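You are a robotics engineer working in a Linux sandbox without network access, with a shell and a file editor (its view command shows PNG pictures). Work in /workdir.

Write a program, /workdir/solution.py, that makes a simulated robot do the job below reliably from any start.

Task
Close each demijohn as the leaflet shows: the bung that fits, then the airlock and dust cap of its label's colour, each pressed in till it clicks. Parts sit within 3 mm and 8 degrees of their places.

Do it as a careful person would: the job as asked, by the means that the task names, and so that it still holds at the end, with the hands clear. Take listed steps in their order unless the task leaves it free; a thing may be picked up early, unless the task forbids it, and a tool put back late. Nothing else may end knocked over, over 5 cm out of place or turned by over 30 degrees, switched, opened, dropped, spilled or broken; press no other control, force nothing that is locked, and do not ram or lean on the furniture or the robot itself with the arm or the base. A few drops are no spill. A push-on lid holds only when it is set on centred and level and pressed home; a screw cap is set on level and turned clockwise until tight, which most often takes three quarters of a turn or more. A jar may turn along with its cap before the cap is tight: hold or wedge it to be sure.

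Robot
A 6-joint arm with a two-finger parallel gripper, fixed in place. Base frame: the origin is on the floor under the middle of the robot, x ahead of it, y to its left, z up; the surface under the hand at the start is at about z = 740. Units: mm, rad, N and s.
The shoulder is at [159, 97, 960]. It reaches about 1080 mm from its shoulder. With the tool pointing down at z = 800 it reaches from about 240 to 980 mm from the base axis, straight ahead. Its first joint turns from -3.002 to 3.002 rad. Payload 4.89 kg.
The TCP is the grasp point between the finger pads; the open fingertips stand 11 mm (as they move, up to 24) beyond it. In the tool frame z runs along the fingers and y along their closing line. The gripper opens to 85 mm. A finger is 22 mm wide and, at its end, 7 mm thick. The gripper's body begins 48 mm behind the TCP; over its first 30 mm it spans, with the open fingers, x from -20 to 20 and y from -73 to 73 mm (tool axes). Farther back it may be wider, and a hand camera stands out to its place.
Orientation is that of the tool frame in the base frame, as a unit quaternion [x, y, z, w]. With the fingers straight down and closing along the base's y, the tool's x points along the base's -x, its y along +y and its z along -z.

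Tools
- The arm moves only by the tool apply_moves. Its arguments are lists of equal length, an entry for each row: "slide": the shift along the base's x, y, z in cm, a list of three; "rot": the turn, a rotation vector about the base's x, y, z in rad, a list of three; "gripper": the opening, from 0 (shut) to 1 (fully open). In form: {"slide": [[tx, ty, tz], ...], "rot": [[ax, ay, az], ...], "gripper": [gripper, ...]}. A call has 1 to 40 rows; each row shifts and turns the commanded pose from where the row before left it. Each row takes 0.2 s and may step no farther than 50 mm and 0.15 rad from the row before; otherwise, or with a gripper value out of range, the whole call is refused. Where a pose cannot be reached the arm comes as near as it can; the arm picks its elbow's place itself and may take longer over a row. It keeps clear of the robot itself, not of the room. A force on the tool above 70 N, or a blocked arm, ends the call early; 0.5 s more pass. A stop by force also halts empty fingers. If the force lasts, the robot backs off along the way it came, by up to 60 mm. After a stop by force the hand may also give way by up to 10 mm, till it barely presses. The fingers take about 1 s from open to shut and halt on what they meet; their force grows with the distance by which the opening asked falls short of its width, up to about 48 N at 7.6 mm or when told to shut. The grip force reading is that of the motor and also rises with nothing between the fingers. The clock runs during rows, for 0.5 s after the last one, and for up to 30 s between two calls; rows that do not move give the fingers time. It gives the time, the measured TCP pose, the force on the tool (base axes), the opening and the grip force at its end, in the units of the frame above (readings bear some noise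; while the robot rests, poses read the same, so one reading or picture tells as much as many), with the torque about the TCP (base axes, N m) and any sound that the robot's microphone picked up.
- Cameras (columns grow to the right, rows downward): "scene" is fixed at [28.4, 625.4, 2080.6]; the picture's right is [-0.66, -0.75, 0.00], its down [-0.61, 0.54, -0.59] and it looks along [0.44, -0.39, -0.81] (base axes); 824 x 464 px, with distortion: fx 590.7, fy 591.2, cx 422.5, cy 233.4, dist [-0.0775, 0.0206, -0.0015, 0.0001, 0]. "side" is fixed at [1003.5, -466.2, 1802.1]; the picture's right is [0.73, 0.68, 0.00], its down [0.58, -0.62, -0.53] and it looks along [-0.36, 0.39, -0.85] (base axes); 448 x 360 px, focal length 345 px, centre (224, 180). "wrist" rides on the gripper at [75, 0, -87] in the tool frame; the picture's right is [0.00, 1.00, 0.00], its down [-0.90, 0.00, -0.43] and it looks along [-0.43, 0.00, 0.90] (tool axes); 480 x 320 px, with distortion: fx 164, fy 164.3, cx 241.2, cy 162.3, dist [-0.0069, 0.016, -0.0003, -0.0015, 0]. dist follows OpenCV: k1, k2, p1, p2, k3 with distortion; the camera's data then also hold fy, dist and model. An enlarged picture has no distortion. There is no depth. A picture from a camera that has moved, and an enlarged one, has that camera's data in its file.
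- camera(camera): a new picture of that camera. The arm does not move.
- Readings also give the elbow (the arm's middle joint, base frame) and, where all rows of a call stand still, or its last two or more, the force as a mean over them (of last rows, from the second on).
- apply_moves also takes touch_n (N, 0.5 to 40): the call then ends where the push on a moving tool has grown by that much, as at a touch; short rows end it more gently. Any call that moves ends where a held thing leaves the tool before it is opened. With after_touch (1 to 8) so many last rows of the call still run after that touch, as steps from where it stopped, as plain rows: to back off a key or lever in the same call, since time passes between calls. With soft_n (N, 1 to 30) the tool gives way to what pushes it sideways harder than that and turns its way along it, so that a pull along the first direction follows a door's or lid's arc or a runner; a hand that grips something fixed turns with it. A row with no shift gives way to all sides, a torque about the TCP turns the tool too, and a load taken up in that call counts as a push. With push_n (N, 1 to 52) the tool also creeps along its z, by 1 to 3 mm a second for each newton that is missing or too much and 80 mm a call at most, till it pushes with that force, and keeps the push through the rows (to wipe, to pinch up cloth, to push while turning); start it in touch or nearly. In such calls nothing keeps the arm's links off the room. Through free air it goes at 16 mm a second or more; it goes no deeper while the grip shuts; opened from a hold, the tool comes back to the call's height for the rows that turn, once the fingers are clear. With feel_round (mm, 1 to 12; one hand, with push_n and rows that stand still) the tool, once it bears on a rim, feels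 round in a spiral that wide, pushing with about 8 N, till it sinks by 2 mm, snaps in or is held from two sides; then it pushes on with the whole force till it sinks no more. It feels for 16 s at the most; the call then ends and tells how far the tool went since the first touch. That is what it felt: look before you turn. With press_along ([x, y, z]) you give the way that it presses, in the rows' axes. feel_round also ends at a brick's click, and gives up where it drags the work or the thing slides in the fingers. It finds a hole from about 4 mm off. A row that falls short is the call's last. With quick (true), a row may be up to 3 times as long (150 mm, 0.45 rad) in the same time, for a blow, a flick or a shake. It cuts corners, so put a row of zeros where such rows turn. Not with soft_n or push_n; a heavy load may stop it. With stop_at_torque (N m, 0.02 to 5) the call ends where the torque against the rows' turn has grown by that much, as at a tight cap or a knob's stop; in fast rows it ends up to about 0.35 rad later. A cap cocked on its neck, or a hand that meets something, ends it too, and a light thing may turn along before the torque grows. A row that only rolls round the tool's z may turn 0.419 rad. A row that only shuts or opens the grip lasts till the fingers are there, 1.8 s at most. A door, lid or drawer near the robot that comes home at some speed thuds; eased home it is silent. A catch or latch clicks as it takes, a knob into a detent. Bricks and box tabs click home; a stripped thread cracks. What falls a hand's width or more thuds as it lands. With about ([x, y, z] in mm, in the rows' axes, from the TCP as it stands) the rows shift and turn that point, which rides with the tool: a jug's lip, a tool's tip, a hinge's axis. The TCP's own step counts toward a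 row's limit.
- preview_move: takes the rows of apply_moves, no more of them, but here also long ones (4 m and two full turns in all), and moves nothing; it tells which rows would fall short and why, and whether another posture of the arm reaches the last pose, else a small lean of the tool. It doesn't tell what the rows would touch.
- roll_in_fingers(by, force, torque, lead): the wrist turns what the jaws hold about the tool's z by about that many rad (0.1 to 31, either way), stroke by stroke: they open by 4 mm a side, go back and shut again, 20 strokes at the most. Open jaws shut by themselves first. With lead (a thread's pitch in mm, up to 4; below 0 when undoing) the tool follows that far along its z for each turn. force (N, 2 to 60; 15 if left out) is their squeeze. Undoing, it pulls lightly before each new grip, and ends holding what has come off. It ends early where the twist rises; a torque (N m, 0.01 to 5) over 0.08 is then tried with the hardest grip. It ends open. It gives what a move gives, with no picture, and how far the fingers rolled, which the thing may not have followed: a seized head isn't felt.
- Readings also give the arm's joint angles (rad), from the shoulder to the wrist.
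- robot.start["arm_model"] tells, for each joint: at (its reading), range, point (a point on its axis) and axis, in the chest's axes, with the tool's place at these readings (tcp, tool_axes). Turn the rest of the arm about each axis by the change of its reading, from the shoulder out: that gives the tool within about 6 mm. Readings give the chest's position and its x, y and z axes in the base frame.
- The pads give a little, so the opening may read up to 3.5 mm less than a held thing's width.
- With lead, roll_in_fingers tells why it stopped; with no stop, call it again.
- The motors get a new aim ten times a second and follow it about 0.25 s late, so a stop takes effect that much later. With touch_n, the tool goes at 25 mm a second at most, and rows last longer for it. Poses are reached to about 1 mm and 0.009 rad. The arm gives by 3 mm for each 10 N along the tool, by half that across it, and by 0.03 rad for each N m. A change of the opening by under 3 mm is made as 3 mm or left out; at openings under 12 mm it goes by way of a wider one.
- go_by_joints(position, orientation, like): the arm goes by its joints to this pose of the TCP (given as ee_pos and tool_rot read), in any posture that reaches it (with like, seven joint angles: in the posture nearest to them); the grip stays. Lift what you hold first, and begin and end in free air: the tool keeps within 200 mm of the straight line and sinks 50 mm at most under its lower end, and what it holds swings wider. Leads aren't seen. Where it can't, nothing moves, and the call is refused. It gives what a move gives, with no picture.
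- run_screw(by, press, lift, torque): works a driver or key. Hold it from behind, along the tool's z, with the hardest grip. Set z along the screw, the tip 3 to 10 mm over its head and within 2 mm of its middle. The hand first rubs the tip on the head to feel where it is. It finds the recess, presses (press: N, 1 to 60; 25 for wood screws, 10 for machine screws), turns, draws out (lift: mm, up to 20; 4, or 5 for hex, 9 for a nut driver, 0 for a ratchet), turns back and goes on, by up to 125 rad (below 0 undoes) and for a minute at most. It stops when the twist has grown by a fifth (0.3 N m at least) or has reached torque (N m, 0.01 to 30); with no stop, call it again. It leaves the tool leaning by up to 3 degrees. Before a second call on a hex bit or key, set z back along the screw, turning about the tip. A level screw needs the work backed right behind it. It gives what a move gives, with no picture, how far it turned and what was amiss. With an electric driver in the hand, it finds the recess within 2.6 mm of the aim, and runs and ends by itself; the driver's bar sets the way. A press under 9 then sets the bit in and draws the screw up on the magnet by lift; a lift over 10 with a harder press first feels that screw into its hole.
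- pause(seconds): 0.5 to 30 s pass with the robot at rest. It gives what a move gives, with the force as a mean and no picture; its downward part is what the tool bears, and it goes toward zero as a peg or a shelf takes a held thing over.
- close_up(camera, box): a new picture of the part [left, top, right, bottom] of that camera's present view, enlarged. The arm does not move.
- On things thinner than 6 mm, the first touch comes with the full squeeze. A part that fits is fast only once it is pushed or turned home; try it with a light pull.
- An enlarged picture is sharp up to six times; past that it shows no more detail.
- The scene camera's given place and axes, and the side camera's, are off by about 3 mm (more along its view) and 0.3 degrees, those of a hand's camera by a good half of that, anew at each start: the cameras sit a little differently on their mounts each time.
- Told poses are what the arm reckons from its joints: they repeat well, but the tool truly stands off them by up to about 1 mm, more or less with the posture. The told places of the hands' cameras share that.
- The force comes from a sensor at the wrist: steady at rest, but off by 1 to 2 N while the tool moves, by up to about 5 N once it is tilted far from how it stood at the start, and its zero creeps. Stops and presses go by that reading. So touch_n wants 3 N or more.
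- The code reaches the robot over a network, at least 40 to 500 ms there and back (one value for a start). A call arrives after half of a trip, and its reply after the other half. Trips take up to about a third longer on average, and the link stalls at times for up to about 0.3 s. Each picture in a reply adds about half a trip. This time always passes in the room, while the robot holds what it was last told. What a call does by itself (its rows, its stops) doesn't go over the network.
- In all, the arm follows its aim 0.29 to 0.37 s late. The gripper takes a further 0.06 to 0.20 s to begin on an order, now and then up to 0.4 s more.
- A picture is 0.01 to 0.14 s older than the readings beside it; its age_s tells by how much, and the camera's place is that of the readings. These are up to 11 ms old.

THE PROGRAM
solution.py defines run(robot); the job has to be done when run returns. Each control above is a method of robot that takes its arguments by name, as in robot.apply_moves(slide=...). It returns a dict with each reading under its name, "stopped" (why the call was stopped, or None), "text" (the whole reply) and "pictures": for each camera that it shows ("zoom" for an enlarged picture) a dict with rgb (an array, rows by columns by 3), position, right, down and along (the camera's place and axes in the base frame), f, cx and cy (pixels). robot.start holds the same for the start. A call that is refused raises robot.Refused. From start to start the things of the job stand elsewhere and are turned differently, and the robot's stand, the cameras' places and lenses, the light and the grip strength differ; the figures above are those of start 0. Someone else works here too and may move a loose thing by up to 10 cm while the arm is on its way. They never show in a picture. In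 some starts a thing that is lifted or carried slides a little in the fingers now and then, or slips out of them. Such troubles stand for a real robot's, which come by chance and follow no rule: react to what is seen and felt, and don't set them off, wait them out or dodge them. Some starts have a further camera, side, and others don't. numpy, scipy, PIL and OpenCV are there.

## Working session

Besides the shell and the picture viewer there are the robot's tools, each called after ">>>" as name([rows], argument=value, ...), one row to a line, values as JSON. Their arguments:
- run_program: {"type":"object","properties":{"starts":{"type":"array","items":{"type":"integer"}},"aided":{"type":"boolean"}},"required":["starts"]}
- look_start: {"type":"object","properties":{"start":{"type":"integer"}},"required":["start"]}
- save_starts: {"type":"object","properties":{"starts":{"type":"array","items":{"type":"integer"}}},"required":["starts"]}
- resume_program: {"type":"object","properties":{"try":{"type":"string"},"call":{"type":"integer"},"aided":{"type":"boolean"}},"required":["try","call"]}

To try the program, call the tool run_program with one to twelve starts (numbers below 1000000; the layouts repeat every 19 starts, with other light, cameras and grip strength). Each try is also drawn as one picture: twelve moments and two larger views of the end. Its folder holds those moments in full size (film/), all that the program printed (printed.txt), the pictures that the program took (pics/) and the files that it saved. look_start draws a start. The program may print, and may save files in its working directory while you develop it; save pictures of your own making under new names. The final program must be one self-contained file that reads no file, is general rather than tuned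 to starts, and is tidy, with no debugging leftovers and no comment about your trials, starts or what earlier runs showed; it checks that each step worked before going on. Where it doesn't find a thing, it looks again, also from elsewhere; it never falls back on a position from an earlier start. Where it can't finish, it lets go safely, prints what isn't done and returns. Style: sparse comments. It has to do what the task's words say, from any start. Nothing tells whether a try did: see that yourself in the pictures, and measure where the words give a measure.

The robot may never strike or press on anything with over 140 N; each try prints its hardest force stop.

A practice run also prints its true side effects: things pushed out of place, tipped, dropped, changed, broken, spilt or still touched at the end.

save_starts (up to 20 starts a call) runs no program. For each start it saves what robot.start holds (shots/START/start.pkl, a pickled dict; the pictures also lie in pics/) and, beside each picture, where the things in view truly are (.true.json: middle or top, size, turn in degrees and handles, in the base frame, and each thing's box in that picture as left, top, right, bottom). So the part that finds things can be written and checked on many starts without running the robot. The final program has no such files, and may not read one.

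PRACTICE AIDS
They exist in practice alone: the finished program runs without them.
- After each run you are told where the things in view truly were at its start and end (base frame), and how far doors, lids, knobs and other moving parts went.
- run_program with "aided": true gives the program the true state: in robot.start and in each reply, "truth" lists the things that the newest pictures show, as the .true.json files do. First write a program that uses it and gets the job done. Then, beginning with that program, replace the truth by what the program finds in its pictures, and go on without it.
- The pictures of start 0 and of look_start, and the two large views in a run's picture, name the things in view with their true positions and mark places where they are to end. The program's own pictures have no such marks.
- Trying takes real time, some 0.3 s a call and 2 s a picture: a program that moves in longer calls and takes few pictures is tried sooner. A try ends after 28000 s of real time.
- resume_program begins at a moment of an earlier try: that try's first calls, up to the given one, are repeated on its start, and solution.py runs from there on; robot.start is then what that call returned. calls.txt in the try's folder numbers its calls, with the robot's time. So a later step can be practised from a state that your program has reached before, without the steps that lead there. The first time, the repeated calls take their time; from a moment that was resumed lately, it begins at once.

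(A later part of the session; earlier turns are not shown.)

```bash
cd /workdir; cat dev/d_vision.py
```

```text
class View:
    """A picture with its camera."""

    def __init__(self, picture):
        self.position = np.array(picture["position"], float)
        self.axes = np.column_stack([picture[key] for key in ("right", "down", "along")])
        self.focal = np.array([picture["f"], picture.get("fy", picture["f"])], float)
        self.centre = np.array([picture["cx"], picture["cy"]], float)
        self.dist = np.array(picture.get("dist", np.zeros(5)), float)
        self.rgb = np.asarray(picture["rgb"], np.float32) / 255
        self.size = np.array(self.rgb.shape[1::-1])
        self.hue, self.saturation, self.value = cv2.split(cv2.cvtColor(cv2.GaussianBlur(self.rgb, (0, 0), 0.7),
                                                                       cv2.COLOR_RGB2HSV))
        self.fields = {}

    def project(self, points):
        local = (points - self.position) @ self.axes
        flat = local[..., :2] / np.maximum(local[..., 2:], 1e-3)
        r2 = np.minimum((flat * flat).sum(-1, keepdims=True), 4)
        return self.centre + self.focal * flat * (1 + self.dist[0] * r2 + self.dist[1] * r2 * r2)

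    def shows(self, pixels, border=0):
        return ((pixels >= border) & (pixels <= self.size - 1 - border)).all(-1)

    def sample(self, image, points):
        """An image's values where the points appear; zero outside the picture."""
        pixels = np.clip(self.project(points), -9, 9999).astype(np.float32)
        values = cv2.remap(np.asarray(image, np.float32), pixels.reshape(-1, pixels.shape[-2], 2), None, cv2.INTER_LINEAR)
        return values.reshape(points.shape[:-1] + image.shape[2:])

    def mask(self, colour):
        if colour == "lip":     # the deepest green in a close picture of a neck
            red, green, _ = cv2.split(cv2.GaussianBlur(self.rgb, (0, 0), 1))
            return green - red > max(0.6 * np.percentile(green - red, 98.5), 0.06)
        (hue_from, hue_to), (least, most), darkest = COLOURS[colour]
        return (((self.hue - hue_from) % 360 <= hue_to - hue_from) & (self.saturation >= least)
                & (self.saturation <= most) & (self.value >= darkest))

    def patches(self, mask, z):
        """The middles at height z of a mask's patches, and their areas in square mm."""
        _, _, stats, middles = cv2.connectedComponentsWithStats(mask.astype(np.uint8))
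        for pixels, middle in zip(stats[1:, cv2.CC_STAT_AREA], middles[1:]):
            ray = self.axes @ np.r_[(middle - self.centre) / self.focal, 1]
            if ray[2] < -0.1:
                depth = (z - self.position[2]) / ray[2]
                yield self.position + depth * ray, pixels * depth ** 2 / self.focal.prod() / np.linalg.norm(ray)

    def holes(self, z):
        """Small dark spots in something of the wood's colour, as points at height z."""
        span = 2 * int(8 * self.focal[0] / (self.position[2] - z)) + 3
        around = cv2.morphologyEx(self.value, cv2.MORPH_CLOSE, np.ones((span, span)))
        ring = 10 * heading(np.arange(12) * np.pi / 6)
        return [spot for spot, area in self.patches(self.value < 0.55 * around, z)
                if 12 < area < 170 and self.sample(self.mask("tan"), spot + ring).mean() > 0.7]

    def edge_field(self, blur):
        """Edges as doubled-angle vectors, weak and strong ones alike near unit length."""
        if blur not in self.fields:
            smooth = cv2.GaussianBlur(self.rgb, (0, 0), blur) * blur * 2.5 / 8
            gx, gy = cv2.Sobel(smooth, -1, 1, 0), cv2.Sobel(smooth, -1, 0, 1)
            xx, yy, xy = (gx * gx).sum(-1), (gy * gy).sum(-1), (gx * gy).sum(-1)
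            strength = np.sqrt(xx + yy) + 1e-6
            nearby = cv2.dilate(strength, np.ones((2 * int(2 * blur) + 1,) * 2))
            self.fields[blur] = np.dstack([xx - yy, 2 * xy]) / (strength * (nearby + 0.05))[..., None]
        return self.fields[blur]


def refine(score, mean, root, count=300, keep=25):
    """One round of a cross-entropy search: the new mean and spread."""
    samples = mean + RANDOM.standard_normal((count, len(mean))) @ root.T
    best = samples[np.argsort(-score(samples))[:keep]]
    spread = 0.6 * np.cov(best.T) + 0.4 * (best - mean).T @ (best - mean) / keep + 0.05 * root @ root.T
    return best.mean(0), np.linalg.cholesky(spread)


@dataclass
class Fit:
    centre: np.ndarray
    axis: np.ndarray
    edge: float         # how well the model's edges lie on the picture's
    fill: float         # share of the model that has the right colour
    spill: float        # share of its surroundings that has it too

    @property
    def score(self):
        return self.edge + 0.5 * (self.fill - self.spill)

    def convincing(self, colour):
        """Cork has the table's colour, so its edges alone must tell."""
        if colour == "tan":
            return self.edge > 0.3 and self.fill > 0.6
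        return self.edge > 0.27 and self.fill > 0.55 and self.fill - self.spill > 0.45


def fit(view, shape, centre, axis, shifts, spins=(), hidden=None, rounds=10):
    """Fit a shape to a picture. It may move by about these shifts and turn by about these rotation vectors;
    hidden tells which points the picture can't show."""
    spins = np.reshape(spins, (-1, 3))
    moves, spins = np.vstack([shifts, 0 * spins]), np.vstack([0 * shifts, spins])
    colour = view.mask(shape.colour).astype(np.float32)
    mean, root = np.zeros(len(moves)), np.eye(len(moves))
    scale = view.focal[0] / np.linalg.norm(view.position - centre)

    def shown(points):
        return view.shows(view.project(points), 2) & (True if hidden is None else ~hidden(points))

    for step in range(rounds + 1):
        middle, up = centre + mean @ moves, turn(mean @ spins) @ axis
        eye = view.position - middle
        points, tangents = shape.edges(up, eye)
        sheet = RANDOM.uniform(-1, 1, (500, 2)) @ np.array(across(unit(eye))) * (shape.size + 4)
        rays = sheet[:, None] + np.linspace(-1, 1, 40)[:, None] * shape.size * unit(sheet - eye)[:, None]
        hit = shape.covers(rays, up, shape.section).any(1)
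        seen, usable = shown(middle + points), shown(middle + sheet)
        if seen.sum() < 20 or (usable & hit).sum() < 10 or (usable & ~hit).sum() < 10:
            return Fit(middle, up, 0, 0, 0)
        points, tangents, sheet, hit = points[seen], tangents[seen], sheet[usable], hit[usable]
        run = unit(view.project(middle + points + 0.1 * tangents) - view.project(middle + points))
        normals = np.column_stack([run[:, 1] ** 2 - run[:, 0] ** 2, -2 * run[:, 0] * run[:, 1]])
        unsure = scale * (np.linalg.norm(root.T @ moves) + np.linalg.norm(root.T @ spins) * shape.half) / 2
        edges = view.edge_field(1.2 if step > rounds - 3 else float(1.2 * 2 ** np.clip(np.round(np.log2(unsure / 3)), 0, 2)))

        def measures(samples):
            delta = samples - mean
            placed = middle + (delta @ moves)[:, None] + np.vstack([points, sheet]) @ np.swapaxes(turn(delta @ spins), 1, 2)
            edge = (view.sample(edges, placed[:, :len(points)]) * normals).sum(-1).mean(1)
            tint = view.sample(colour, placed[:, len(points):])
            return edge, tint[:, hit].mean(1), tint[:, ~hit].mean(1)

        def score(samples):
            edge, fill, spill = measures(samples)
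            return edge + (step < rounds - 3) * (fill - spill) - 0.004 * (samples ** 2).sum(1)

        if step < rounds:
            mean, root = refine(score, mean, root)
    return Fit(middle, up, *(float(value[0]) for value in measures(mean[None])))


def crate_guesses(views, middle, table):
    """Places and long directions where three green necks stand in a row on wood, the likeliest first."""
    cell = 8.0
    floor = grid(middle * [1, 1, 0] + table * UP, 1100, cell)
    jar, wood = np.zeros(floor.shape[:2], np.float32), np.zeros(floor.shape[:2], np.float32)
    for view in views:
        lip = cv2.blur(view.sample(view.mask("green"), floor + (NECK_HEIGHT - 4) * UP), (5, 5))
        glass = view.sample(view.mask("glass"), floor + (NECK_HEIGHT - 55) * UP)
        jar += (lip + 0.2) * np.maximum(cv2.blur(glass, (9, 9)) - cv2.blur(glass, (41, 41)), 0)
        wood += view.sample(view.mask("wood"), floor)
    wood = cv2.blur(np.minimum(wood, 1), (5, 5))

    def shifted(image, by):
        return ndimage.shift(image, -np.round(by[:2] / cell), order=0)

    angles = np.radians(np.arange(0, 180, 5))
    scores = []
    for along, side in zip(heading(angles), heading(angles + np.pi / 2)):
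        row = sum(np.sqrt(np.abs(shifted(jar, k * NECK_PITCH * along))) for k in (-1, 0, 1))
        left, right = (sum(shifted(wood, k * 170 * along + s * off * side) for k in (-1, 0, 1) for off in (140, 240))
                       for s in (-1, 1))
        scores.append(row * np.minimum(np.minimum(left, right), 2.5))
    in_reach = np.abs(np.linalg.norm((floor - middle)[..., :2], axis=-1) - 630) < 300
    best, angle = np.max(scores, 0) * in_reach, angles[np.argmax(scores, 0)]
    peaks = np.argwhere((best == ndimage.maximum_filter(best, 31)) & (best > 0.3 * best.max()))
    peaks = sorted(map(tuple, peaks), key=lambda peak: -best[peak])
    return [(floor[peak], heading(angle[peak])) for peak in peaks[:3]]


def recognise(view, part, spot, table, hidden):
    """The part's best fit to a picture, among the ways that it can rest near a spot."""
    poses = [(-UP, part.half)] + [(axis, part.radius) for axis in heading(np.arange(12) * np.pi / 6)]
    if part.kind != "airlock":
        poses.insert(0, (UP, part.half))
    fits = []
    for axis, height in poses:
        centre = spot + (view.position - spot) * (table + height - spot[2]) / (view.position[2] - spot[2])
        fits.append(fit_resting(view, part, centre, axis, 6, hidden, rounds=6))
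        if axis[2] > 0 and fits[0].score > 0.85:
            break
    fits = [fit_resting(view, part, rough.centre, rough.axis, 2, hidden) for rough in sorted(fits, key=lambda f: -f.score)[:3]]
    return max(fits, key=lambda f: f.score)


def fit_resting(view, part, centre, axis, unsure, hidden, rounds=10):
    spins = []
    if abs(axis[2]) < 0.7:
        spins = [0.03 * unsure * UP] + [0.03 * unsure * across(axis)[0]] * (part.kind == "bung")
    return fit(view, part.shape, centre, axis, np.diag([unsure, unsure, 0.7]), spins, hidden, rounds)


def fit_lips(view, lips, guess):
    """The best fit of each size of lip to a picture of a neck from above."""
    rings = ndimage.binary_fill_holes(ndimage.binary_closing(view.mask("lip"), iterations=2))
    spots = [spot for spot, area in view.patches(rings, guess[2]) if 500 < area < 2500][:2] or [guess]
    return [max((fit(view, lip, spot + rise * UP, UP, np.diag([3, 3, 3])) for spot in spots for rise in (-4, 4)),
                key=lambda found: found.score) for lip in lips]


def find_leaflet(views, middle, back):
    """The middle of the leaflet's lower edge and the direction of that edge, or None."""
    papers = [cv2.GaussianBlur(np.clip(2 * view.rgb.min(-1) - view.rgb.max(-1), 0, 1), (0, 0), 0.7) for view in views]
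    steps, ones = np.linspace(-0.9, 0.9, 8), np.ones(8)
    border = np.column_stack([np.r_[steps, steps, -ones, ones], np.r_[-ones, ones, steps, steps]])
    outward = np.trunc(border)

    def score(samples, margin):
        along = heading(samples[:, 2:])
        up = np.sin(LEAFLET_LEAN) * np.cross(along, UP) + np.cos(LEAFLET_LEAN) * UP
        foot = middle + np.pad(samples[:, None, :2], ((0, 0), (0, 0), (0, 1)))
        inner, outer = ((border + (0, 1)) * LEAFLET_SIZE / 2 + sign * margin * outward for sign in (-1, 1))
        inner, outer = (foot + on[:, :1] * along + on[:, 1:] * up for on in (inner, outer))
        return sum((np.clip(view.sample(paper, inner) - view.sample(paper, outer), -0.3, 0.3)
                    * view.shows(view.project(outer))).mean(1) for view, paper in zip(views, papers))

    facing = np.arctan2(back[1], back[0]) + np.pi / 2
    samples = (0, 0, facing) + RANDOM.uniform(-1, 1, (30000, 3)) * (750, 750, 0.8)
    found = []
    for mean in samples[np.argsort(-score(samples, 40))[:8]]:
        root = np.diag([25, 25, 0.12])
        for margin in (30, 25, 20, 15, 10, 8, 6, 5, 5):
            mean, root = refine(lambda tried: score(tried, margin), mean, root)
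        found.append((score(mean[None], 6)[0], *mean))
    contrast, x, y, angle = max(found)
    return (middle + (x, y, 0), heading(angle)) if contrast > 0.12 else None


def find_block(views, table):
    """The airlock block, by its row of three holes: its middle and long direction, or None."""
    for view in views:
        holes = view.holes(table + BLOCK_HEIGHT)
        for a, b in itertools.combinations(holes, 2):
            if abs(np.linalg.norm(a - b) - 2 * BLOCK_PITCH) < 8 and any(np.linalg.norm(c - (a + b) / 2) < 5 for c in holes):
                return (a + b) / 2 - BLOCK_HEIGHT * UP, unit(b - a)
    return None


def read_labels(views, jars):
    """The label colours of the demijohns, in their order."""
    colours = ("red", "yellow", "blue")
    spokes = heading(np.arange(48) * np.pi / 24)
    votes = np.zeros((3, 3))
    for view, (i, jar) in itertools.product(views, enumerate(jars)):
        band = jar.rim - LABEL_BELOW_RIM * UP + BODY_RADIUS * spokes
        facing = (unit(view.position - band) * spokes).sum(1) > 0.25
        votes[i] += [view.sample(view.mask(colour), band) @ facing for colour in colours]
    order = max(itertools.permutations(range(3)), key=lambda order: np.sqrt(votes[range(3), order]).sum())
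    if np.sort(votes[range(3), order])[1] < 4:
        raise Trouble("the labels can't be read")
    return [colours[k] for k in order]


class Eyes:
    """Takes enlarged pictures with the hand's camera."""

    def __init__(self, robot, arm):
        self.robot, self.arm = robot, arm
        self.lens = View(robot.start["pictures"]["wrist"])
        self.mount = arm.R.T @ (self.lens.position - arm.p)
        self.mount_axes = arm.R.T @ self.lens.axes
        self.error = np.zeros(3)    # told place of the camera less its true one, in the tool frame

    def take(self, box):
        box = [int(round(edge)) for edge in box]
        view = View(self.robot.close_up(camera="wrist", box=box)["pictures"]["zoom"])
        view.position -= self.arm.R @ self.error
        return view

    def overviews(self):
        """New pictures of the fixed cameras."""
        names = [name for name in self.robot.start["pictures"] if name != "wrist"]
        return [View(self.robot.camera(camera=name)["pictures"][name]) for name in names]

    def behind_hand(self, points):
        """Which points the fingers or the palm hide from the camera."""
        arm, eye = self.arm, self.mount - self.error
        rays = (points - arm.p) @ arm.R - eye
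        share = (np.linspace(-1, 1, 7)[:, None] * (FINGER_HALF_WIDTH + 1) - eye[0]) / np.minimum(rays[:, 0], -1e-3)
        x, y, z = np.moveaxis(eye + np.minimum(share, 1)[..., None] * rays, -1, 0)
        finger = (np.abs(y) > arm.gap / 2 - 1.2) & (np.abs(y) < arm.gap / 2 + 40) & (z < tip_depth(arm.gap) + 1.5)
        return ((np.abs(x) < FINGER_HALF_WIDTH + 1.1) & (finger | (z < -44))).any(0)

    def wide(self):
        """All that the camera sees above the open fingers."""
        width, height = self.lens.size
        return self.take((0.22 * width, 4, 0.78 * width, 0.57 * height))

    def close(self, point, radius):
        """A picture that holds a ball of this radius round the point."""
        self.lens.position = self.arm.p + self.arm.R @ (self.mount - self.error)
        self.lens.axes = self.arm.R @ self.mount_axes
        size = self.lens.size
        ball = self.lens.project(point + radius * np.vstack([self.lens.axes.T[:2], -self.lens.axes.T[:2]]))
        half = np.clip((np.ptp(ball, axis=0) / size).max(), 1 / 6, 1) * size / 2
        middle = np.clip(ball.mean(0), half, size - half)
        return self.take(np.r_[middle - half, middle + half])
```

```bash
cd /workdir; cat dev/e_job.py; cat dev/z_spy.py
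```

```text
class Job:
    def __init__(self, robot):
        self.robot = robot
        self.parts = make_parts()
        self.room = Room(self.parts)
        self.kinematics = Kinematics(robot.start)
        self.plan = Planner(self.kinematics, self.room)
        self.arm = Arm(robot, self.kinematics)
        self.eyes = Eyes(robot, self.arm)
        self.held, self.hold = None, None
        self.sightings = []     # of the necks: (which one, the tool's orientation, where it seemed to be)

    # Moving

    def travel(self, p, R):
        goal, margin = self.kinematics.inverse(p, R)
        if margin < -0.03:
            raise Trouble("a pose is out of reach")
        load = self.hold.balls(self.held) if self.held else ()
        self.arm.follow(self.plan.route(self.arm.joints, goal, self.arm.gap, load, self.held))

    def look_from_above(self, spot, height, facing=None):
        """Bring the camera over a spot, or as near to that as the arm reaches."""
        out = unit((spot - self.kinematics.base) * [1, 1, 0])
        bearing = np.arctan2(out[1], out[0])
        poses = []
        for yaw, lean, short in itertools.product(np.radians(np.arange(-165, 166, 15)), np.radians([0, 12, 24, 36]),
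                                                  np.arange(0, 0.9, 0.1)):
            R = turn(lean * np.cross(out, UP)) @ turn((bearing + yaw) * UP) @ TOOL_DOWN
            camera = spot + height * (UP - short * out)
            sight = R.T @ unit(spot - camera)
            off_middle = np.hypot(np.arctan2(-sight[0], sight[2]) - 0.14, 0.6 * sight[1])
            if off_middle < 0.33:
                cost = 8 * short + 2 * off_middle + (0 if facing is None else 2 * (lean - R[:, 0] @ facing))
                poses.append((camera - R @ self.eyes.mount, R, cost))
        p, R, cost = (np.array(column) for column in zip(*poses))
        q, clear, margin = self.plan.rate(p, R, np.zeros((1, 3)), FULL_GAP)
        cost = cost + self.plan.penalty(clear - 15, margin) + 0.3 * np.abs(q - self.arm.joints).max(1)
        if not np.isfinite(cost.min()):
            raise Trouble("there is no place to look from")
        self.arm.fingers(FULL_GAP)
        self.travel(p[np.argmin(cost)], R[np.argmin(cost)])

    def press_pose(self, point, gap, jar=None):
        """A pose with the fingertips straight down on a point."""
        tips = Hold(np.array([0, 0, tip_depth(gap)]), -UP, gap)
        cost, p, R = self.plan.puts(tips, point, [UP], jar, self.arm.joints)
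        if not np.isfinite(cost):
            raise Trouble("there is no room for the hand")
        return p, R

    # Looking round

    def find_demijohns(self):
        views = [View(picture) for picture in self.robot.start["pictures"].values()]
        base = self.kinematics.base * [1, 1, 0]
        for bearing in (0, 0.9, -0.9, None):
            for middle, along in crate_guesses(views, base, self.room.table):
                try:
                    self.measure_necks(middle, along)
                    return views
                except Trouble as why:
                    print(f"looking again: {why}")
            if bearing is not None:
                self.look_from_above(base + 520 * heading(bearing) + self.room.table * UP, 560)
                views = self.eyes.overviews() + views[-3:] + [self.eyes.wide()]
        raise Trouble("the demijohns were not found")

    def measure_necks(self, middle, along):
        """Look down each neck; the middle one also with the hand turned round, which shows the camera's error."""
        room, lips = self.room, make_lips()
        room.crate = (middle, along)
        room.jars = [Demijohn(middle + k * NECK_PITCH * along + NECK_HEIGHT * UP) for k in (-1, 0, 1)]
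        looks = []
        for i, side in ((0, 1), (1, 1), (1, -1), (2, -1)):
            jar = room.jars[i]
            self.look_from_above(jar.rim, 190, side * along)
            fits = fit_lips(self.eyes.close(jar.rim, 45), lips, jar.rim)
            if not any(found.convincing("lip") for found in fits):
                raise Trouble("no neck is there")
            jar.rim[:2] = max(fits, key=lambda found: found.score).centre[:2]
            looks.append((i, self.arm.R, fits))

        def mismatch(order):
            """A lip of the wrong size fits only at another height than its neighbours."""
            chosen = [fits[order[i]] for i, _, fits in looks]
            return np.ptp([found.centre[2] for found in chosen]) + 20 * sum(not found.convincing("lip") for found in chosen)

        order = min(itertools.permutations(range(3)), key=mismatch)
        if mismatch(order) > 10:
            raise Trouble("the necks' sizes aren't clear")
        for jar, k in zip(room.jars, order):
            jar.lip = lips[k]
        self.sightings = [(i, R, fits[order[i]].centre) for i, R, fits in looks]
        self.calibrate()

    def calibrate(self, table=None):
        """Solve for the necks' places and the camera's error; its height needs the table's, as felt."""
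        rows, values = [np.c_[np.zeros((3, 7)), 0.05 * np.eye(3)]], [np.zeros(3)]
        for i, R, seen in self.sightings:
            rows.append(np.c_[np.eye(3, 2) @ np.eye(6)[2 * i:2 * i + 2], UP, R])
            values.append(seen)
        if table is not None:
            rows.append(100 * np.eye(10)[6:7])
            values.append([100 * (table + NECK_HEIGHT)])
        solution = np.linalg.lstsq(np.vstack(rows), np.concatenate(values), rcond=None)[0]
        room, rims = self.room, np.c_[solution[:6].reshape(3, 2), np.full(3, solution[6])]
        self.eyes.error = solution[7:]
        rise, room.table = solution[6] - NECK_HEIGHT - room.table, solution[6] - NECK_HEIGHT
        room.crate = (rims.mean(0) - NECK_HEIGHT * UP, unit(rims[2] - rims[0]))
        for jar, rim in zip(room.jars, rims):
            jar.rim = rim
        for point in [part.centre for part in self.parts] + [thing[0] for thing in (room.block, room.leaflet) if thing]:
            if point is not None:
                point[2] += rise

    def feel_table(self):
        arm = self.arm
        for spot in self.free_spots()[:40:10]:
            self.look_from_above(spot, 200)
            if self.is_bare(spot):
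                p, R = self.press_pose(spot, 40)
                arm.fingers(40)
                self.travel(p + 30 * UP, R)
                arm.reach(p + 14 * UP)
                touched = not arm.line(p - 12 * UP, step=2, touch_n=4)
                table = arm.p[2] - tip_depth(arm.gap) + arm.force[2] / STIFFNESS
                arm.reach(p + 30 * UP, within=4)
                if touched:
                    return self.calibrate(table)
        raise Trouble("the table's top was not felt")

    def is_bare(self, spot):
        view = self.eyes.close(spot, 70)
        patch = grid(spot, 45, 3).reshape(-1, 3)
        patch = patch[view.shows(view.project(patch), 2) & ~self.eyes.behind_hand(patch)]
        holes = [hole for hole in view.holes(spot[2] + 27) if np.linalg.norm(hole - spot) < 75]
        return len(patch) > 300 and view.sample(view.mask("tan"), patch).mean() > 0.93 and not holes

    def survey_spots(self):
        middle, along = self.room.crate
        along = along * np.sign(along @ (self.arm.p - middle))
        return [middle + a * along + b * self.room.back
                for a, b in ((310, -150), (310, 140), (0, 160), (0, -160), (-310, -150), (-310, 140))]

    def survey(self, views):
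        """Look over the table: for what is in the way, the labels and the parts."""
        room = self.room
        room.leaflet = find_leaflet(views, room.crate[0], room.back)
        wides = []
        for spot in self.survey_spots():
            self.look_from_above(spot, 470)
            wides.append(self.eyes.wide())
            room.block = room.block or find_block(wides[-1:], room.table)
            self.spot([part for part in self.parts if part.centre is None], wides[-1])
        views = views + wides + self.eyes.overviews()
        room.leaflet = find_leaflet(views, room.crate[0], room.back)
        room.chart(views)
        for jar, colour in zip(room.jars, read_labels(views, room.jars)):
            jar.colour = colour

    def candidates(self, view, part):
        """Places in a picture where the part might be."""
        room = self.room
        if part.colour == "tan":
            spots = [hole for hole in view.holes(room.table + 2 * part.half)
                     if room.block is None or to_box(hole, *room.block, BLOCK_HALF, 60) > 0]
        else:
            mask = ndimage.binary_opening(view.mask(part.colour))
            spots = [spot for spot, area in view.patches(mask, room.table + 15) if 200 < area < 3500]
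        known = [other.centre for other in self.parts if other is not part and other.centre is not None]
        return [spot for spot in spots if not room.hides(view.position, spot)
                and (room.to_edge is None or room.on_map(room.to_edge, spot[None])[0] > 0)
                and all(np.linalg.norm(spot - centre) > 15 for centre in known)]

    def spot(self, parts, wide):
        """Look closely at whatever might be one of these parts."""
        seen = []
        for part in parts:
            for spot in self.candidates(wide, part)[:5]:
                view = next((view for place, view in seen if np.linalg.norm(place - spot) < 10), None)
                if view is None:
                    view = self.eyes.close(spot, 55)
                    seen.append((spot, view))
                if self.accept(part, recognise(view, part, spot, self.room.table, self.eyes.behind_hand)):
                    break

    def accept(self, part, found):
        if not found.convincing(part.colour):
            return False
        part.centre, part.axis, part.last_seen = found.centre, found.axis, found.centre
        return True

    def search(self, part):
        """Find a part that isn't where it was: near there, where the fixed cameras hint at it, then everywhere."""
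        def places():
            if part.last_seen is not None:
                yield part.last_seen, 400
            for view in self.eyes.overviews():
                yield from ((spot, 330) for spot in self.candidates(view, part)[:3])
            yield from ((spot, 470) for spot in self.survey_spots())
            middle, along = self.room.crate
            for a, b in ((-550, -250), (-550, 150), (-150, 260), (150, 130), (550, -250), (150, -300), (-150, -300)):
                yield middle + a * along + b * self.room.back, 380

        for spot, height in places():
            try:
                self.look_from_above(np.r_[spot[:2], self.room.table], height)
            except Trouble:
                continue
            wide = self.eyes.wide()
            self.room.block = find_block([wide], self.room.table) or self.room.block
            self.spot([part], wide)
            if part.centre is not None:
                return
        raise Lost(f"the {part.name} was not found")

    def locate(self, part):
        """Look at the part from just before the grasp."""
        view = self.eyes.close(part.centre, part.shape.size + 20)
        hidden = self.eyes.behind_hand
        if self.accept(part, fit_resting(view, part, part.centre, part.axis, 3, hidden)):
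            return True
        part.centre = None
        return any(self.accept(part, recognise(view, part, spot, self.room.table, hidden))
                   for spot in self.candidates(view, part)[:2])

    def measure_hold(self):
        """See how the part sits in the fingers."""
        arm, hold, part = self.arm, self.hold, self.held
        if not self.gripping(part):
            raise Trouble(f"the {part.name} has left the fingers")
        centre, axis = arm.p + arm.R @ hold.centre, arm.R @ hold.axis
        view = self.eyes.close(centre, part.shape.size + 10)

        def refit(centre, axis, unsure, spins):
            shifts = np.diag([unsure, 0.7, unsure]) @ arm.R.T
            return fit(view, part.shape, centre, axis, shifts, np.outer(spins, arm.R[:, 1]), self.eyes.behind_hand)

        best = refit(centre, axis, 2, [])
        starts = [0] if best.edge > 0.45 else [0, -0.3, 0.3, -0.7, 0.7]
        turned = max((refit(centre, turn(angle * arm.R[:, 1]) @ axis, 4, [0.12]) for angle in starts), key=lambda f: f.score)
        if turned.score > best.score + 0.04:
            best = turned
        if not best.convincing(part.colour):
            raise Trouble(f"it isn't clear how the {part.name} sits in the fingers")
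        hold.centre, hold.axis = arm.R.T @ (best.centre - arm.p), arm.R.T @ best.axis

    def measure_mouth(self, jar):
        """The middle of the opening that takes the next part."""
        shape = jar.fitted[-1].shape if jar.fitted else jar.lip
        mouth, top = jar.rim + jar.stack * UP, shape.corners[:, 0].max()
        sunk = mouth[2] - top - shape.half + jar.fitted[-1].sinks if jar.fitted else 0
        view = self.eyes.close(mouth - 5 * UP, 34)
        found = fit(view, shape, mouth - top * UP, UP, np.diag([2, 2, 1.0]),
                    hidden=lambda points: (points[:, 2] < sunk) | self.eyes.behind_hand(points))
        if found.edge < 0.25 or np.linalg.norm(found.centre + top * UP - mouth) > 6:
            raise Trouble(f"the {jar.colour} demijohn's opening doesn't look as it should")
        return found.centre + top * UP

    # Taking and putting down

    def seat(self, part, jar):
        """Where the part's middle is when it is home."""
        return jar.rim + (jar.stack - part.sinks + part.half) * UP

    def direct_grasp(self, part, jar, grasps):
        """The best grasp from which the part can go straight into its seat: (cost, p, R, hold)."""
        best, put_cost = (np.inf,), {}
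        for cost, p, R, hold in grasps:
            slant = round(np.degrees(np.arctan2(-hold.axis[0], -hold.axis[2])))
            if cost < best[0] and -40 < slant < 100:
                if slant not in put_cost:
                    put_cost[slant] = self.plan.puts(hold, self.seat(part, jar), [UP], jar)[0] + 0.012 * max(slant - 60, 0)
                if cost + put_cost[slant] < best[0]:
                    best = (cost + put_cost[slant], p, R, hold)
        return best

    def pick(self, part, jar=None):
        """Take the part; True if the grasp lets it go straight into the jar's seat."""
        arm = self.arm
        for _ in range(5):
            if part.centre is None:
                self.search(part)
            grasps = self.plan.grasps(part, part.shunned)
            if not grasps:
                part.centre = None
                raise Trouble(f"the {part.name} can't be grasped where it lies")
            direct = self.direct_grasp(part, jar, grasps) if jar else (np.inf,)
            straight = direct[0] < grasps[0][0] + 3
            _, p, R, hold = direct if straight else grasps[0]
            self.travel(p - 55 * R[:, 2], R)
            arm.fingers(hold.gap)
            centre, axis = part.centre, part.axis
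            if self.locate(part) and np.linalg.norm(part.centre - centre) < 5 and part.axis @ axis > 0.99:
< truncated lines 296-298 >
...doesn't stay in place")
        R = swing(axis, part.axis) @ R
        p = part.centre - R @ hold.centre
        arm.reach(p - 42 * R[:, 2], R)
        arrived = arm.line(p, step=5, touch_n=6) or np.linalg.norm(arm.p - p) < 3
        if arrived:
            hold.centre, hold.axis = arm.R.T @ (part.centre - arm.p) * [1, 0, 1], unit(arm.R.T @ part.axis * [1, 0, 1])
            arm.fingers(0.0 if part.kind == "airlock" else 2 * part.radius - 6)
        if not arrived or not self.gripping(part):
            arm.fingers(hold.gap)
            arm.reach(p - 55 * R[:, 2], within=4)
            part.shunned.append(R)
            raise Trouble(f"the fingers did not get hold of the {part.name}")
        self.held, self.hold = part, hold
        part.centre, part.shunned = None, []
        arm.reach(arm.p - 40 * R[:, 2], within=4)
        return straight

    def gripping(self, part):
        return 2 * part.radius - 5 < self.arm.gap < 2 * part.radius + 4 and self.arm.squeeze > 3

    def check_hand(self):
        """Notice that the held part is gone, and where it would have fallen."""
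        if self.held:
            self.arm.rows(np.zeros((2, 3)), np.zeros((2, 3)))
            if not self.gripping(self.held):
                self.held.last_seen, self.held = self.arm.p, None

    def let_go(self):
        self.held.last_seen, self.held = self.arm.p, None
        self.arm.fingers(self.hold.gap)
        self.arm.reach(self.arm.p - 45 * self.arm.R[:, 2], within=4)

    def free_spots(self):
        """Places on bare table with room for the hand, the handiest first."""
        room = self.room
        spots = grid(room.crate[0], 500, 20).reshape(-1, 3)
        spots = spots[(room.on_map(room.to_edge, spots) > 110) & ((spots - room.crate[0]) @ room.back < 0)]
        space = np.minimum(room.distance(spots + 15 * UP), room.distance(spots + 15 * UP, loose=False) - 40)
        reach = np.linalg.norm((spots - self.kinematics.base)[:, :2], axis=1)
        cost = 150 / np.maximum(space - 35, 1) + np.abs(reach - 540) / 60 + np.linalg.norm(spots - self.arm.p, axis=1) / 300
        return spots[np.argsort(cost)]

    def put_down(self):
        """Set the held part down where, and in such a way that, it is easy to take again."""
        part, arm = self.held, self.arm
        for spot in self.free_spots()[:80:5]:
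            out = unit((spot - self.kinematics.base) * [1, 1, 0])
            lying = [([-turn(angle * UP) @ out], part.radius) for angle in np.radians([0, 30, -30, 60, -60, 90, -90])]
            for axes, height in ([] if part.kind == "airlock" else [([UP], part.half)]) + lying:
                centre = spot + height * UP
                cost, p, R = self.plan.puts(self.hold, centre, axes, near=arm.joints)
                if cost < 2.5 and self.plan.tips_clear(p, R, self.hold.gap):
                    self.travel(p + 40 * UP, R)
                    with contextlib.suppress(Trouble):
                        self.measure_hold()
                    level = swing(arm.R @ self.hold.axis, axes[0]) @ arm.R
                    if self.plan.tips_clear(centre - level @ self.hold.centre, level, self.hold.gap):
                        R = level
                    p = centre - R @ self.hold.centre
                    arm.reach(p + 30 * UP, R, within=3)
                    arm.line(p - 4 * UP, step=3, touch_n=4)
                    self.let_go()
                    part.centre, part.axis = centre, axes[0]
                    return
        raise Trouble(f"there is no place to put the {part.name} down")

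    # Fitting

    def insert(self, part, jar):
        """Bring the held part into its seat as far as the fingers allow."""
        arm = self.arm
        for miss in ((0, 0), (0, 0), (1.3, 0), (-1.3, 0), (0, 1.3), (0, -1.3)):
            for _ in range(3):
                cost, p, R = self.plan.puts(self.hold, self.seat(part, jar), [UP], jar, arm.joints)
                if not np.isfinite(cost):
                    return False
                self.travel(p + (part.sinks + 26) * UP + self.look_offset(R), R)
                self.measure_hold()
                if (arm.R @ self.hold.axis)[2] > 0.9994:
                    break
            mouth = self.measure_mouth(jar) + (*miss, 0)
            foot = self.hold.centre - part.half * self.hold.axis
            arm.reach(mouth + 22 * UP - arm.R @ foot, within=3)
            arm.reach(mouth + 5 * UP - arm.R @ foot, within=0.7)
            arm.line(arm.p - (part.sinks + 8) * UP, step=2, touch_n=12)
            depth = mouth[2] - (arm.p + arm.R @ foot)[2]
            self.log("depth", part.name, round(depth, 1), arm.force)
            if depth > 4:
                return True
            arm.reach(arm.p + 28 * UP, within=4)
        return False

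    @staticmethod
    def look_offset(R):
        """A level step aside that shows the camera both the held part and what lies below it."""
        return -unit((R[:, 0] + R[:, 2]) * [1, 1, 0]) * (40 if R[2, 2] < -0.8 else 25)

    def press(self, limit):
        """Push down in steps till a click is heard or the force is reached."""
        arm, clicks = self.arm, self.arm.clicks
        for _ in range(14):
            if arm.clicks > clicks or arm.force[2] > limit or not arm.rows([-3.5 * UP], np.zeros((1, 3))):
                break
        self.log("pressed", arm.p, arm.force, arm.clicks > clicks)

    def press_from_above(self, part, jar):
        """Press the part home with the fingertips; tells how far it still stands proud."""
        arm = self.arm
        gap = 22.0 if part.kind == "airlock" else 13.0
        p, R = self.press_pose(self.seat(part, jar) + part.half * UP, gap, jar)
        arm.fingers(gap)
        self.travel(p + 24 * UP, R)
        arm.reach(p + 16 * UP)
        arm.line(p - 4 * UP, step=2, touch_n=5)
        self.log("touch top", arm.p - p, arm.force)
        self.press(55)
        proud = arm.p[2] - p[2]
        self.log("top at", arm.p - p)
        arm.reach(p + 25 * UP, within=4)
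        return proud

    def mount(self, part, jar):
        """One attempt to bring the part from wherever it is into its seat."""
        arm = self.arm
        if not part.inserted:
            if not (self.held or self.pick(part, jar)):
                return self.put_down()
            part.clicks_before = arm.clicks
            if not self.insert(part, jar):
                return self.put_down()
            if part.kind == "airlock" and arm.clicks == part.clicks_before:
                self.press(40)
            part.inserted = True
            self.let_go()
        if arm.clicks == part.clicks_before:
            self.press_from_above(part, jar)
        if arm.clicks == part.clicks_before:
            raise Trouble(f"the {part.name} did not click")
        jar.stack += 2 * part.half - part.sinks
        jar.fitted.append(part)
        part.home = True

    def persist(self, part, step, done, attempts=8):
        """Repeat a step till it is done, starting each time from what the hand really holds."""
        for _ in range(attempts):
            try:
                if done():
                    return
                self.check_hand()
                if self.held not in (None, part):
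                    self.put_down()
                step()
            except Trouble as why:
                print(f"{part.name}: {why}")
                if isinstance(why, Lost):
                    return

    def awkward(self, part):
        """Whether the demijohns will be in the way of taking the part, once its turn has come."""
        if part.centre is None or part.inserted:
            return False
        stacks = [jar.stack for jar in self.room.jars]
        for jar in self.room.jars:
            jar.stack = STACK_HEIGHTS[part.kind]
        grasps = self.plan.grasps(part)
        for jar, stack in zip(self.room.jars, stacks):
            jar.stack = stack
        return not grasps or (grasps[0][0] > 2.2 and grasps[0][0] > self.plan.grasps(part)[0][0] + 0.7)

    def fetch(self, part):
        if not self.held:
            self.pick(part)
        self.put_down()

    def work(self):
        self.survey(self.find_demijohns())
        self.feel_table()
        by_size = sorted(self.room.jars, key=lambda jar: -jar.lip.radius)
        jar_of = dict(zip([part for part in self.parts if part.kind == "bung"], by_size))
        jar_of.update({part: jar for part in self.parts for jar in by_size if part.colour == jar.colour})
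        for level, kind in enumerate(STACK_HEIGHTS):
            for part in self.parts:
                if part.centre is None and not part.inserted:
                    self.persist(part, lambda: self.search(part), lambda: part.centre is not None, 1)
                if self.awkward(part):
                    self.log("fetching", part.name)
                    self.persist(part, lambda: self.fetch(part), lambda: part.centre is not None and not self.awkward(part), 4)
            todo = [part for part in self.parts if part.kind == kind and len(jar_of[part].fitted) == level]
            for part in sorted(todo, key=lambda part: -np.linalg.norm(jar_of[part].rim - self.kinematics.base)):
                self.persist(part, lambda: self.mount(part, jar_of[part]), lambda: part.home)

    def finish(self):
        """Put down what is still held and take the hand clear."""
        if self.held:
            self.persist(self.held, lambda: self.held and self.put_down(), lambda: not self.held, 3)
        if self.room.crate is not None and not self.held:
            self.look_from_above(self.room.crate[0] - 200 * self.room.back, 480)


def run(robot):
    job = Job(robot)
    for step in (job.work, job.finish):
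        try:
            step()
        except (Trouble, robot.Refused) as why:
            print(f"stopped: {why}")
    left = [part.name for part in job.parts if not part.home]
    print("not done: " + ", ".join(left) if left else "all three demijohns are closed")


import pickle, traceback, time as _time
np.set_printoptions(precision=1, suppress=True, linewidth=170)
_LOG=open('log.txt','w'); _print=print
def print(*a):
    _print(*a); _print('>>',*a,file=_LOG,flush=True)
class Spy:
    def __init__(s,robot):
        s.robot=robot; s.start=robot.start; s.Refused=robot.Refused; s.meta=[]; s.tag=None; s.now={}; s.truth={t['name']:t for t in s.start.get('truth',[])}; s.n=0; s.last=s.start; s.job=None
    def log(s,*a): _print('[%d p%d t%s]'%(s.n,len(s.meta)-1,s.last.get('time')),*a,file=_LOG,flush=True)
    def __getattr__(s,name):
        def f(**kw):
            r=getattr(s.robot,name)(**kw); s.n+=1
            if 'ee_pos' in r: s.last=r
            if r.get('pictures'):
                s.now={t['name']:t for t in r.get('truth',[])}
                for n,t in s.now.items():
                    old=s.truth.get(n)
                    if old and t['centre'][2]<775 and old['centre'][2]<775 and np.linalg.norm(np.subtract(t['centre'],old['centre']))>5: s.log('TRUE MOVE',n,old['centre'],t['centre'],t['tilt'])
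                s.truth.update(s.now)
                pic=list(r['pictures'].values())[0]
                s.meta.append(dict(call=s.n,tag=s.tag,truth=s.now,p=s.last['ee_pos'],quat=s.last['tool_rot'],gap=s.last['finger_gap'],err=s.job.eyes.error.copy(),table=s.job.room.table,pic={**pic,'rgb':cv2.imencode('.png',pic['rgb'])[1]}))
            if r.get('heard') or (r['stopped'] and 'as much as was asked' not in r['stopped']): s.log('HEARD',r.get('heard'),'STOP',r['stopped'],'gap',r.get('finger_gap'),'at',r.get('ee_pos'),'F',r.get('force'))
            return r
        return f
def truth_pose(t):
    y,k=np.radians(t['yaw']),np.radians(t['tilt'])
    return np.array(t['centre']),np.array([np.sin(y)*np.sin(k),-np.cos(y)*np.sin(k),np.cos(k)])
_fit=fit
def fit(*a,**k):
    f=_fit(*a,**k); FITS.append(f); return f
FITS=[]
def fs(f): return 'e%.2f f%.2f s%.2f'%(f.edge,f.fill,f.spill)
_Job=Job
class Job(_Job):
    def __init__(self,robot):
        spy=Spy(robot); spy.job=self; super().__init__(spy); self.log=spy.log; JOBS.append(self)
    def err(self,part,c,a):
        t=self.robot.now.get(part.name)
        if not t: return ''
        tc,ta=truth_pose(t); return 'ERR %s %.1fdeg'%(c-tc,np.degrees(np.arccos(np.clip(ta@a,-1,1))) if t['tilt']>60 or t['tilt']<1 else abs(np.degrees(np.arccos(min(a[2],1)))-t['tilt']))
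    def measure_necks(self,m,a):
        self.robot.tag=('neck',m,a); super().measure_necks(m,a); self.log('necks',[s[2] for s in self.sightings],[j.lip.radius.item() for j in self.room.jars])
    def calibrate(self,table=None):
        super().calibrate(table); self.log('calibrated',self.eyes.error,'table %.1f'%self.room.table,'crate',self.room.crate[0],'pitch',np.linalg.norm(np.diff([j.rim for j in self.room.jars],axis=0),axis=1))
    def survey(self,v):
        self.robot.tag=('wide',); super().survey(v); self.log('survey',[j.colour for j in self.room.jars],'block',self.room.block,'leaflet',self.room.leaflet,'missing',[p.name for p in self.parts if p.centre is None])
    def spot(self,parts,wide):
        self.robot.tag=('far',); super().spot(parts,wide); self.robot.tag=('wide',)
    def is_bare(self,spot):
        self.robot.tag=('bare',spot); r=super().is_bare(spot); self.log('bare',spot,r); return r
    def accept(self,part,f):
        r=super().accept(part,f); self.log('accept' if r else 'reject',part.name,fs(f),f.centre,f.axis,self.err(part,f.centre,f.axis)); return r
    def search(self,part):
        self.robot.tag=('wide',); self.log('SEARCH',part.name,part.last_seen); super().search(part)
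    def locate(self,part):
        self.robot.tag=('locate',part.name,part.centre,part.axis); return super().locate(part)
    def pick(self,part,jar=None):
        r=super().pick(part,jar); self.log('picked',part.name,'straight',r,'hold',self.hold.centre,self.hold.axis,'gap',self.arm.gap,self.arm.squeeze); return r
    def put_down(self):
        self.log('put down',self.held.name); super().put_down()
    def measure_hold(self):
        h,part,arm=self.hold,self.held,self.arm; c,a=h.centre,h.axis; self.robot.tag=('hold',part.name,c,a); n=len(FITS)
        try: super().measure_hold()
        finally: self.log('hold',part.name,[fs(f) for f in FITS[n:]],'moved',h.centre-c,'turned %.1f'%np.degrees(np.arccos(min(a@h.axis,1))),'gap',arm.gap,arm.squeeze,self.err(part,arm.p+arm.R@h.centre,arm.R@h.axis))
    def measure_mouth(self,jar):
        self.robot.tag=('mouth',jar.fitted[-1].name if jar.fitted else jar.lip.radius.item(),jar.rim+jar.stack*UP)
        try: m=super().measure_mouth(jar); self.log('mouth off',m-jar.rim-jar.stack*UP); return m
        finally: self.log('mouth',fs(FITS[-1]),self.err(jar.fitted[-1],FITS[-1].centre,UP) if jar.fitted else '')
JOBS=[]
_run=run
def run(robot):
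    try: _run(robot)
    except Exception: print(traceback.format_exc())
    finally:
        spy=JOBS[0].robot; pickle.dump(spy.meta,open('meta.pkl','wb')); print('calls',spy.n,'pics',len(spy.meta),'cpu %.0f'%_time.process_time())
```

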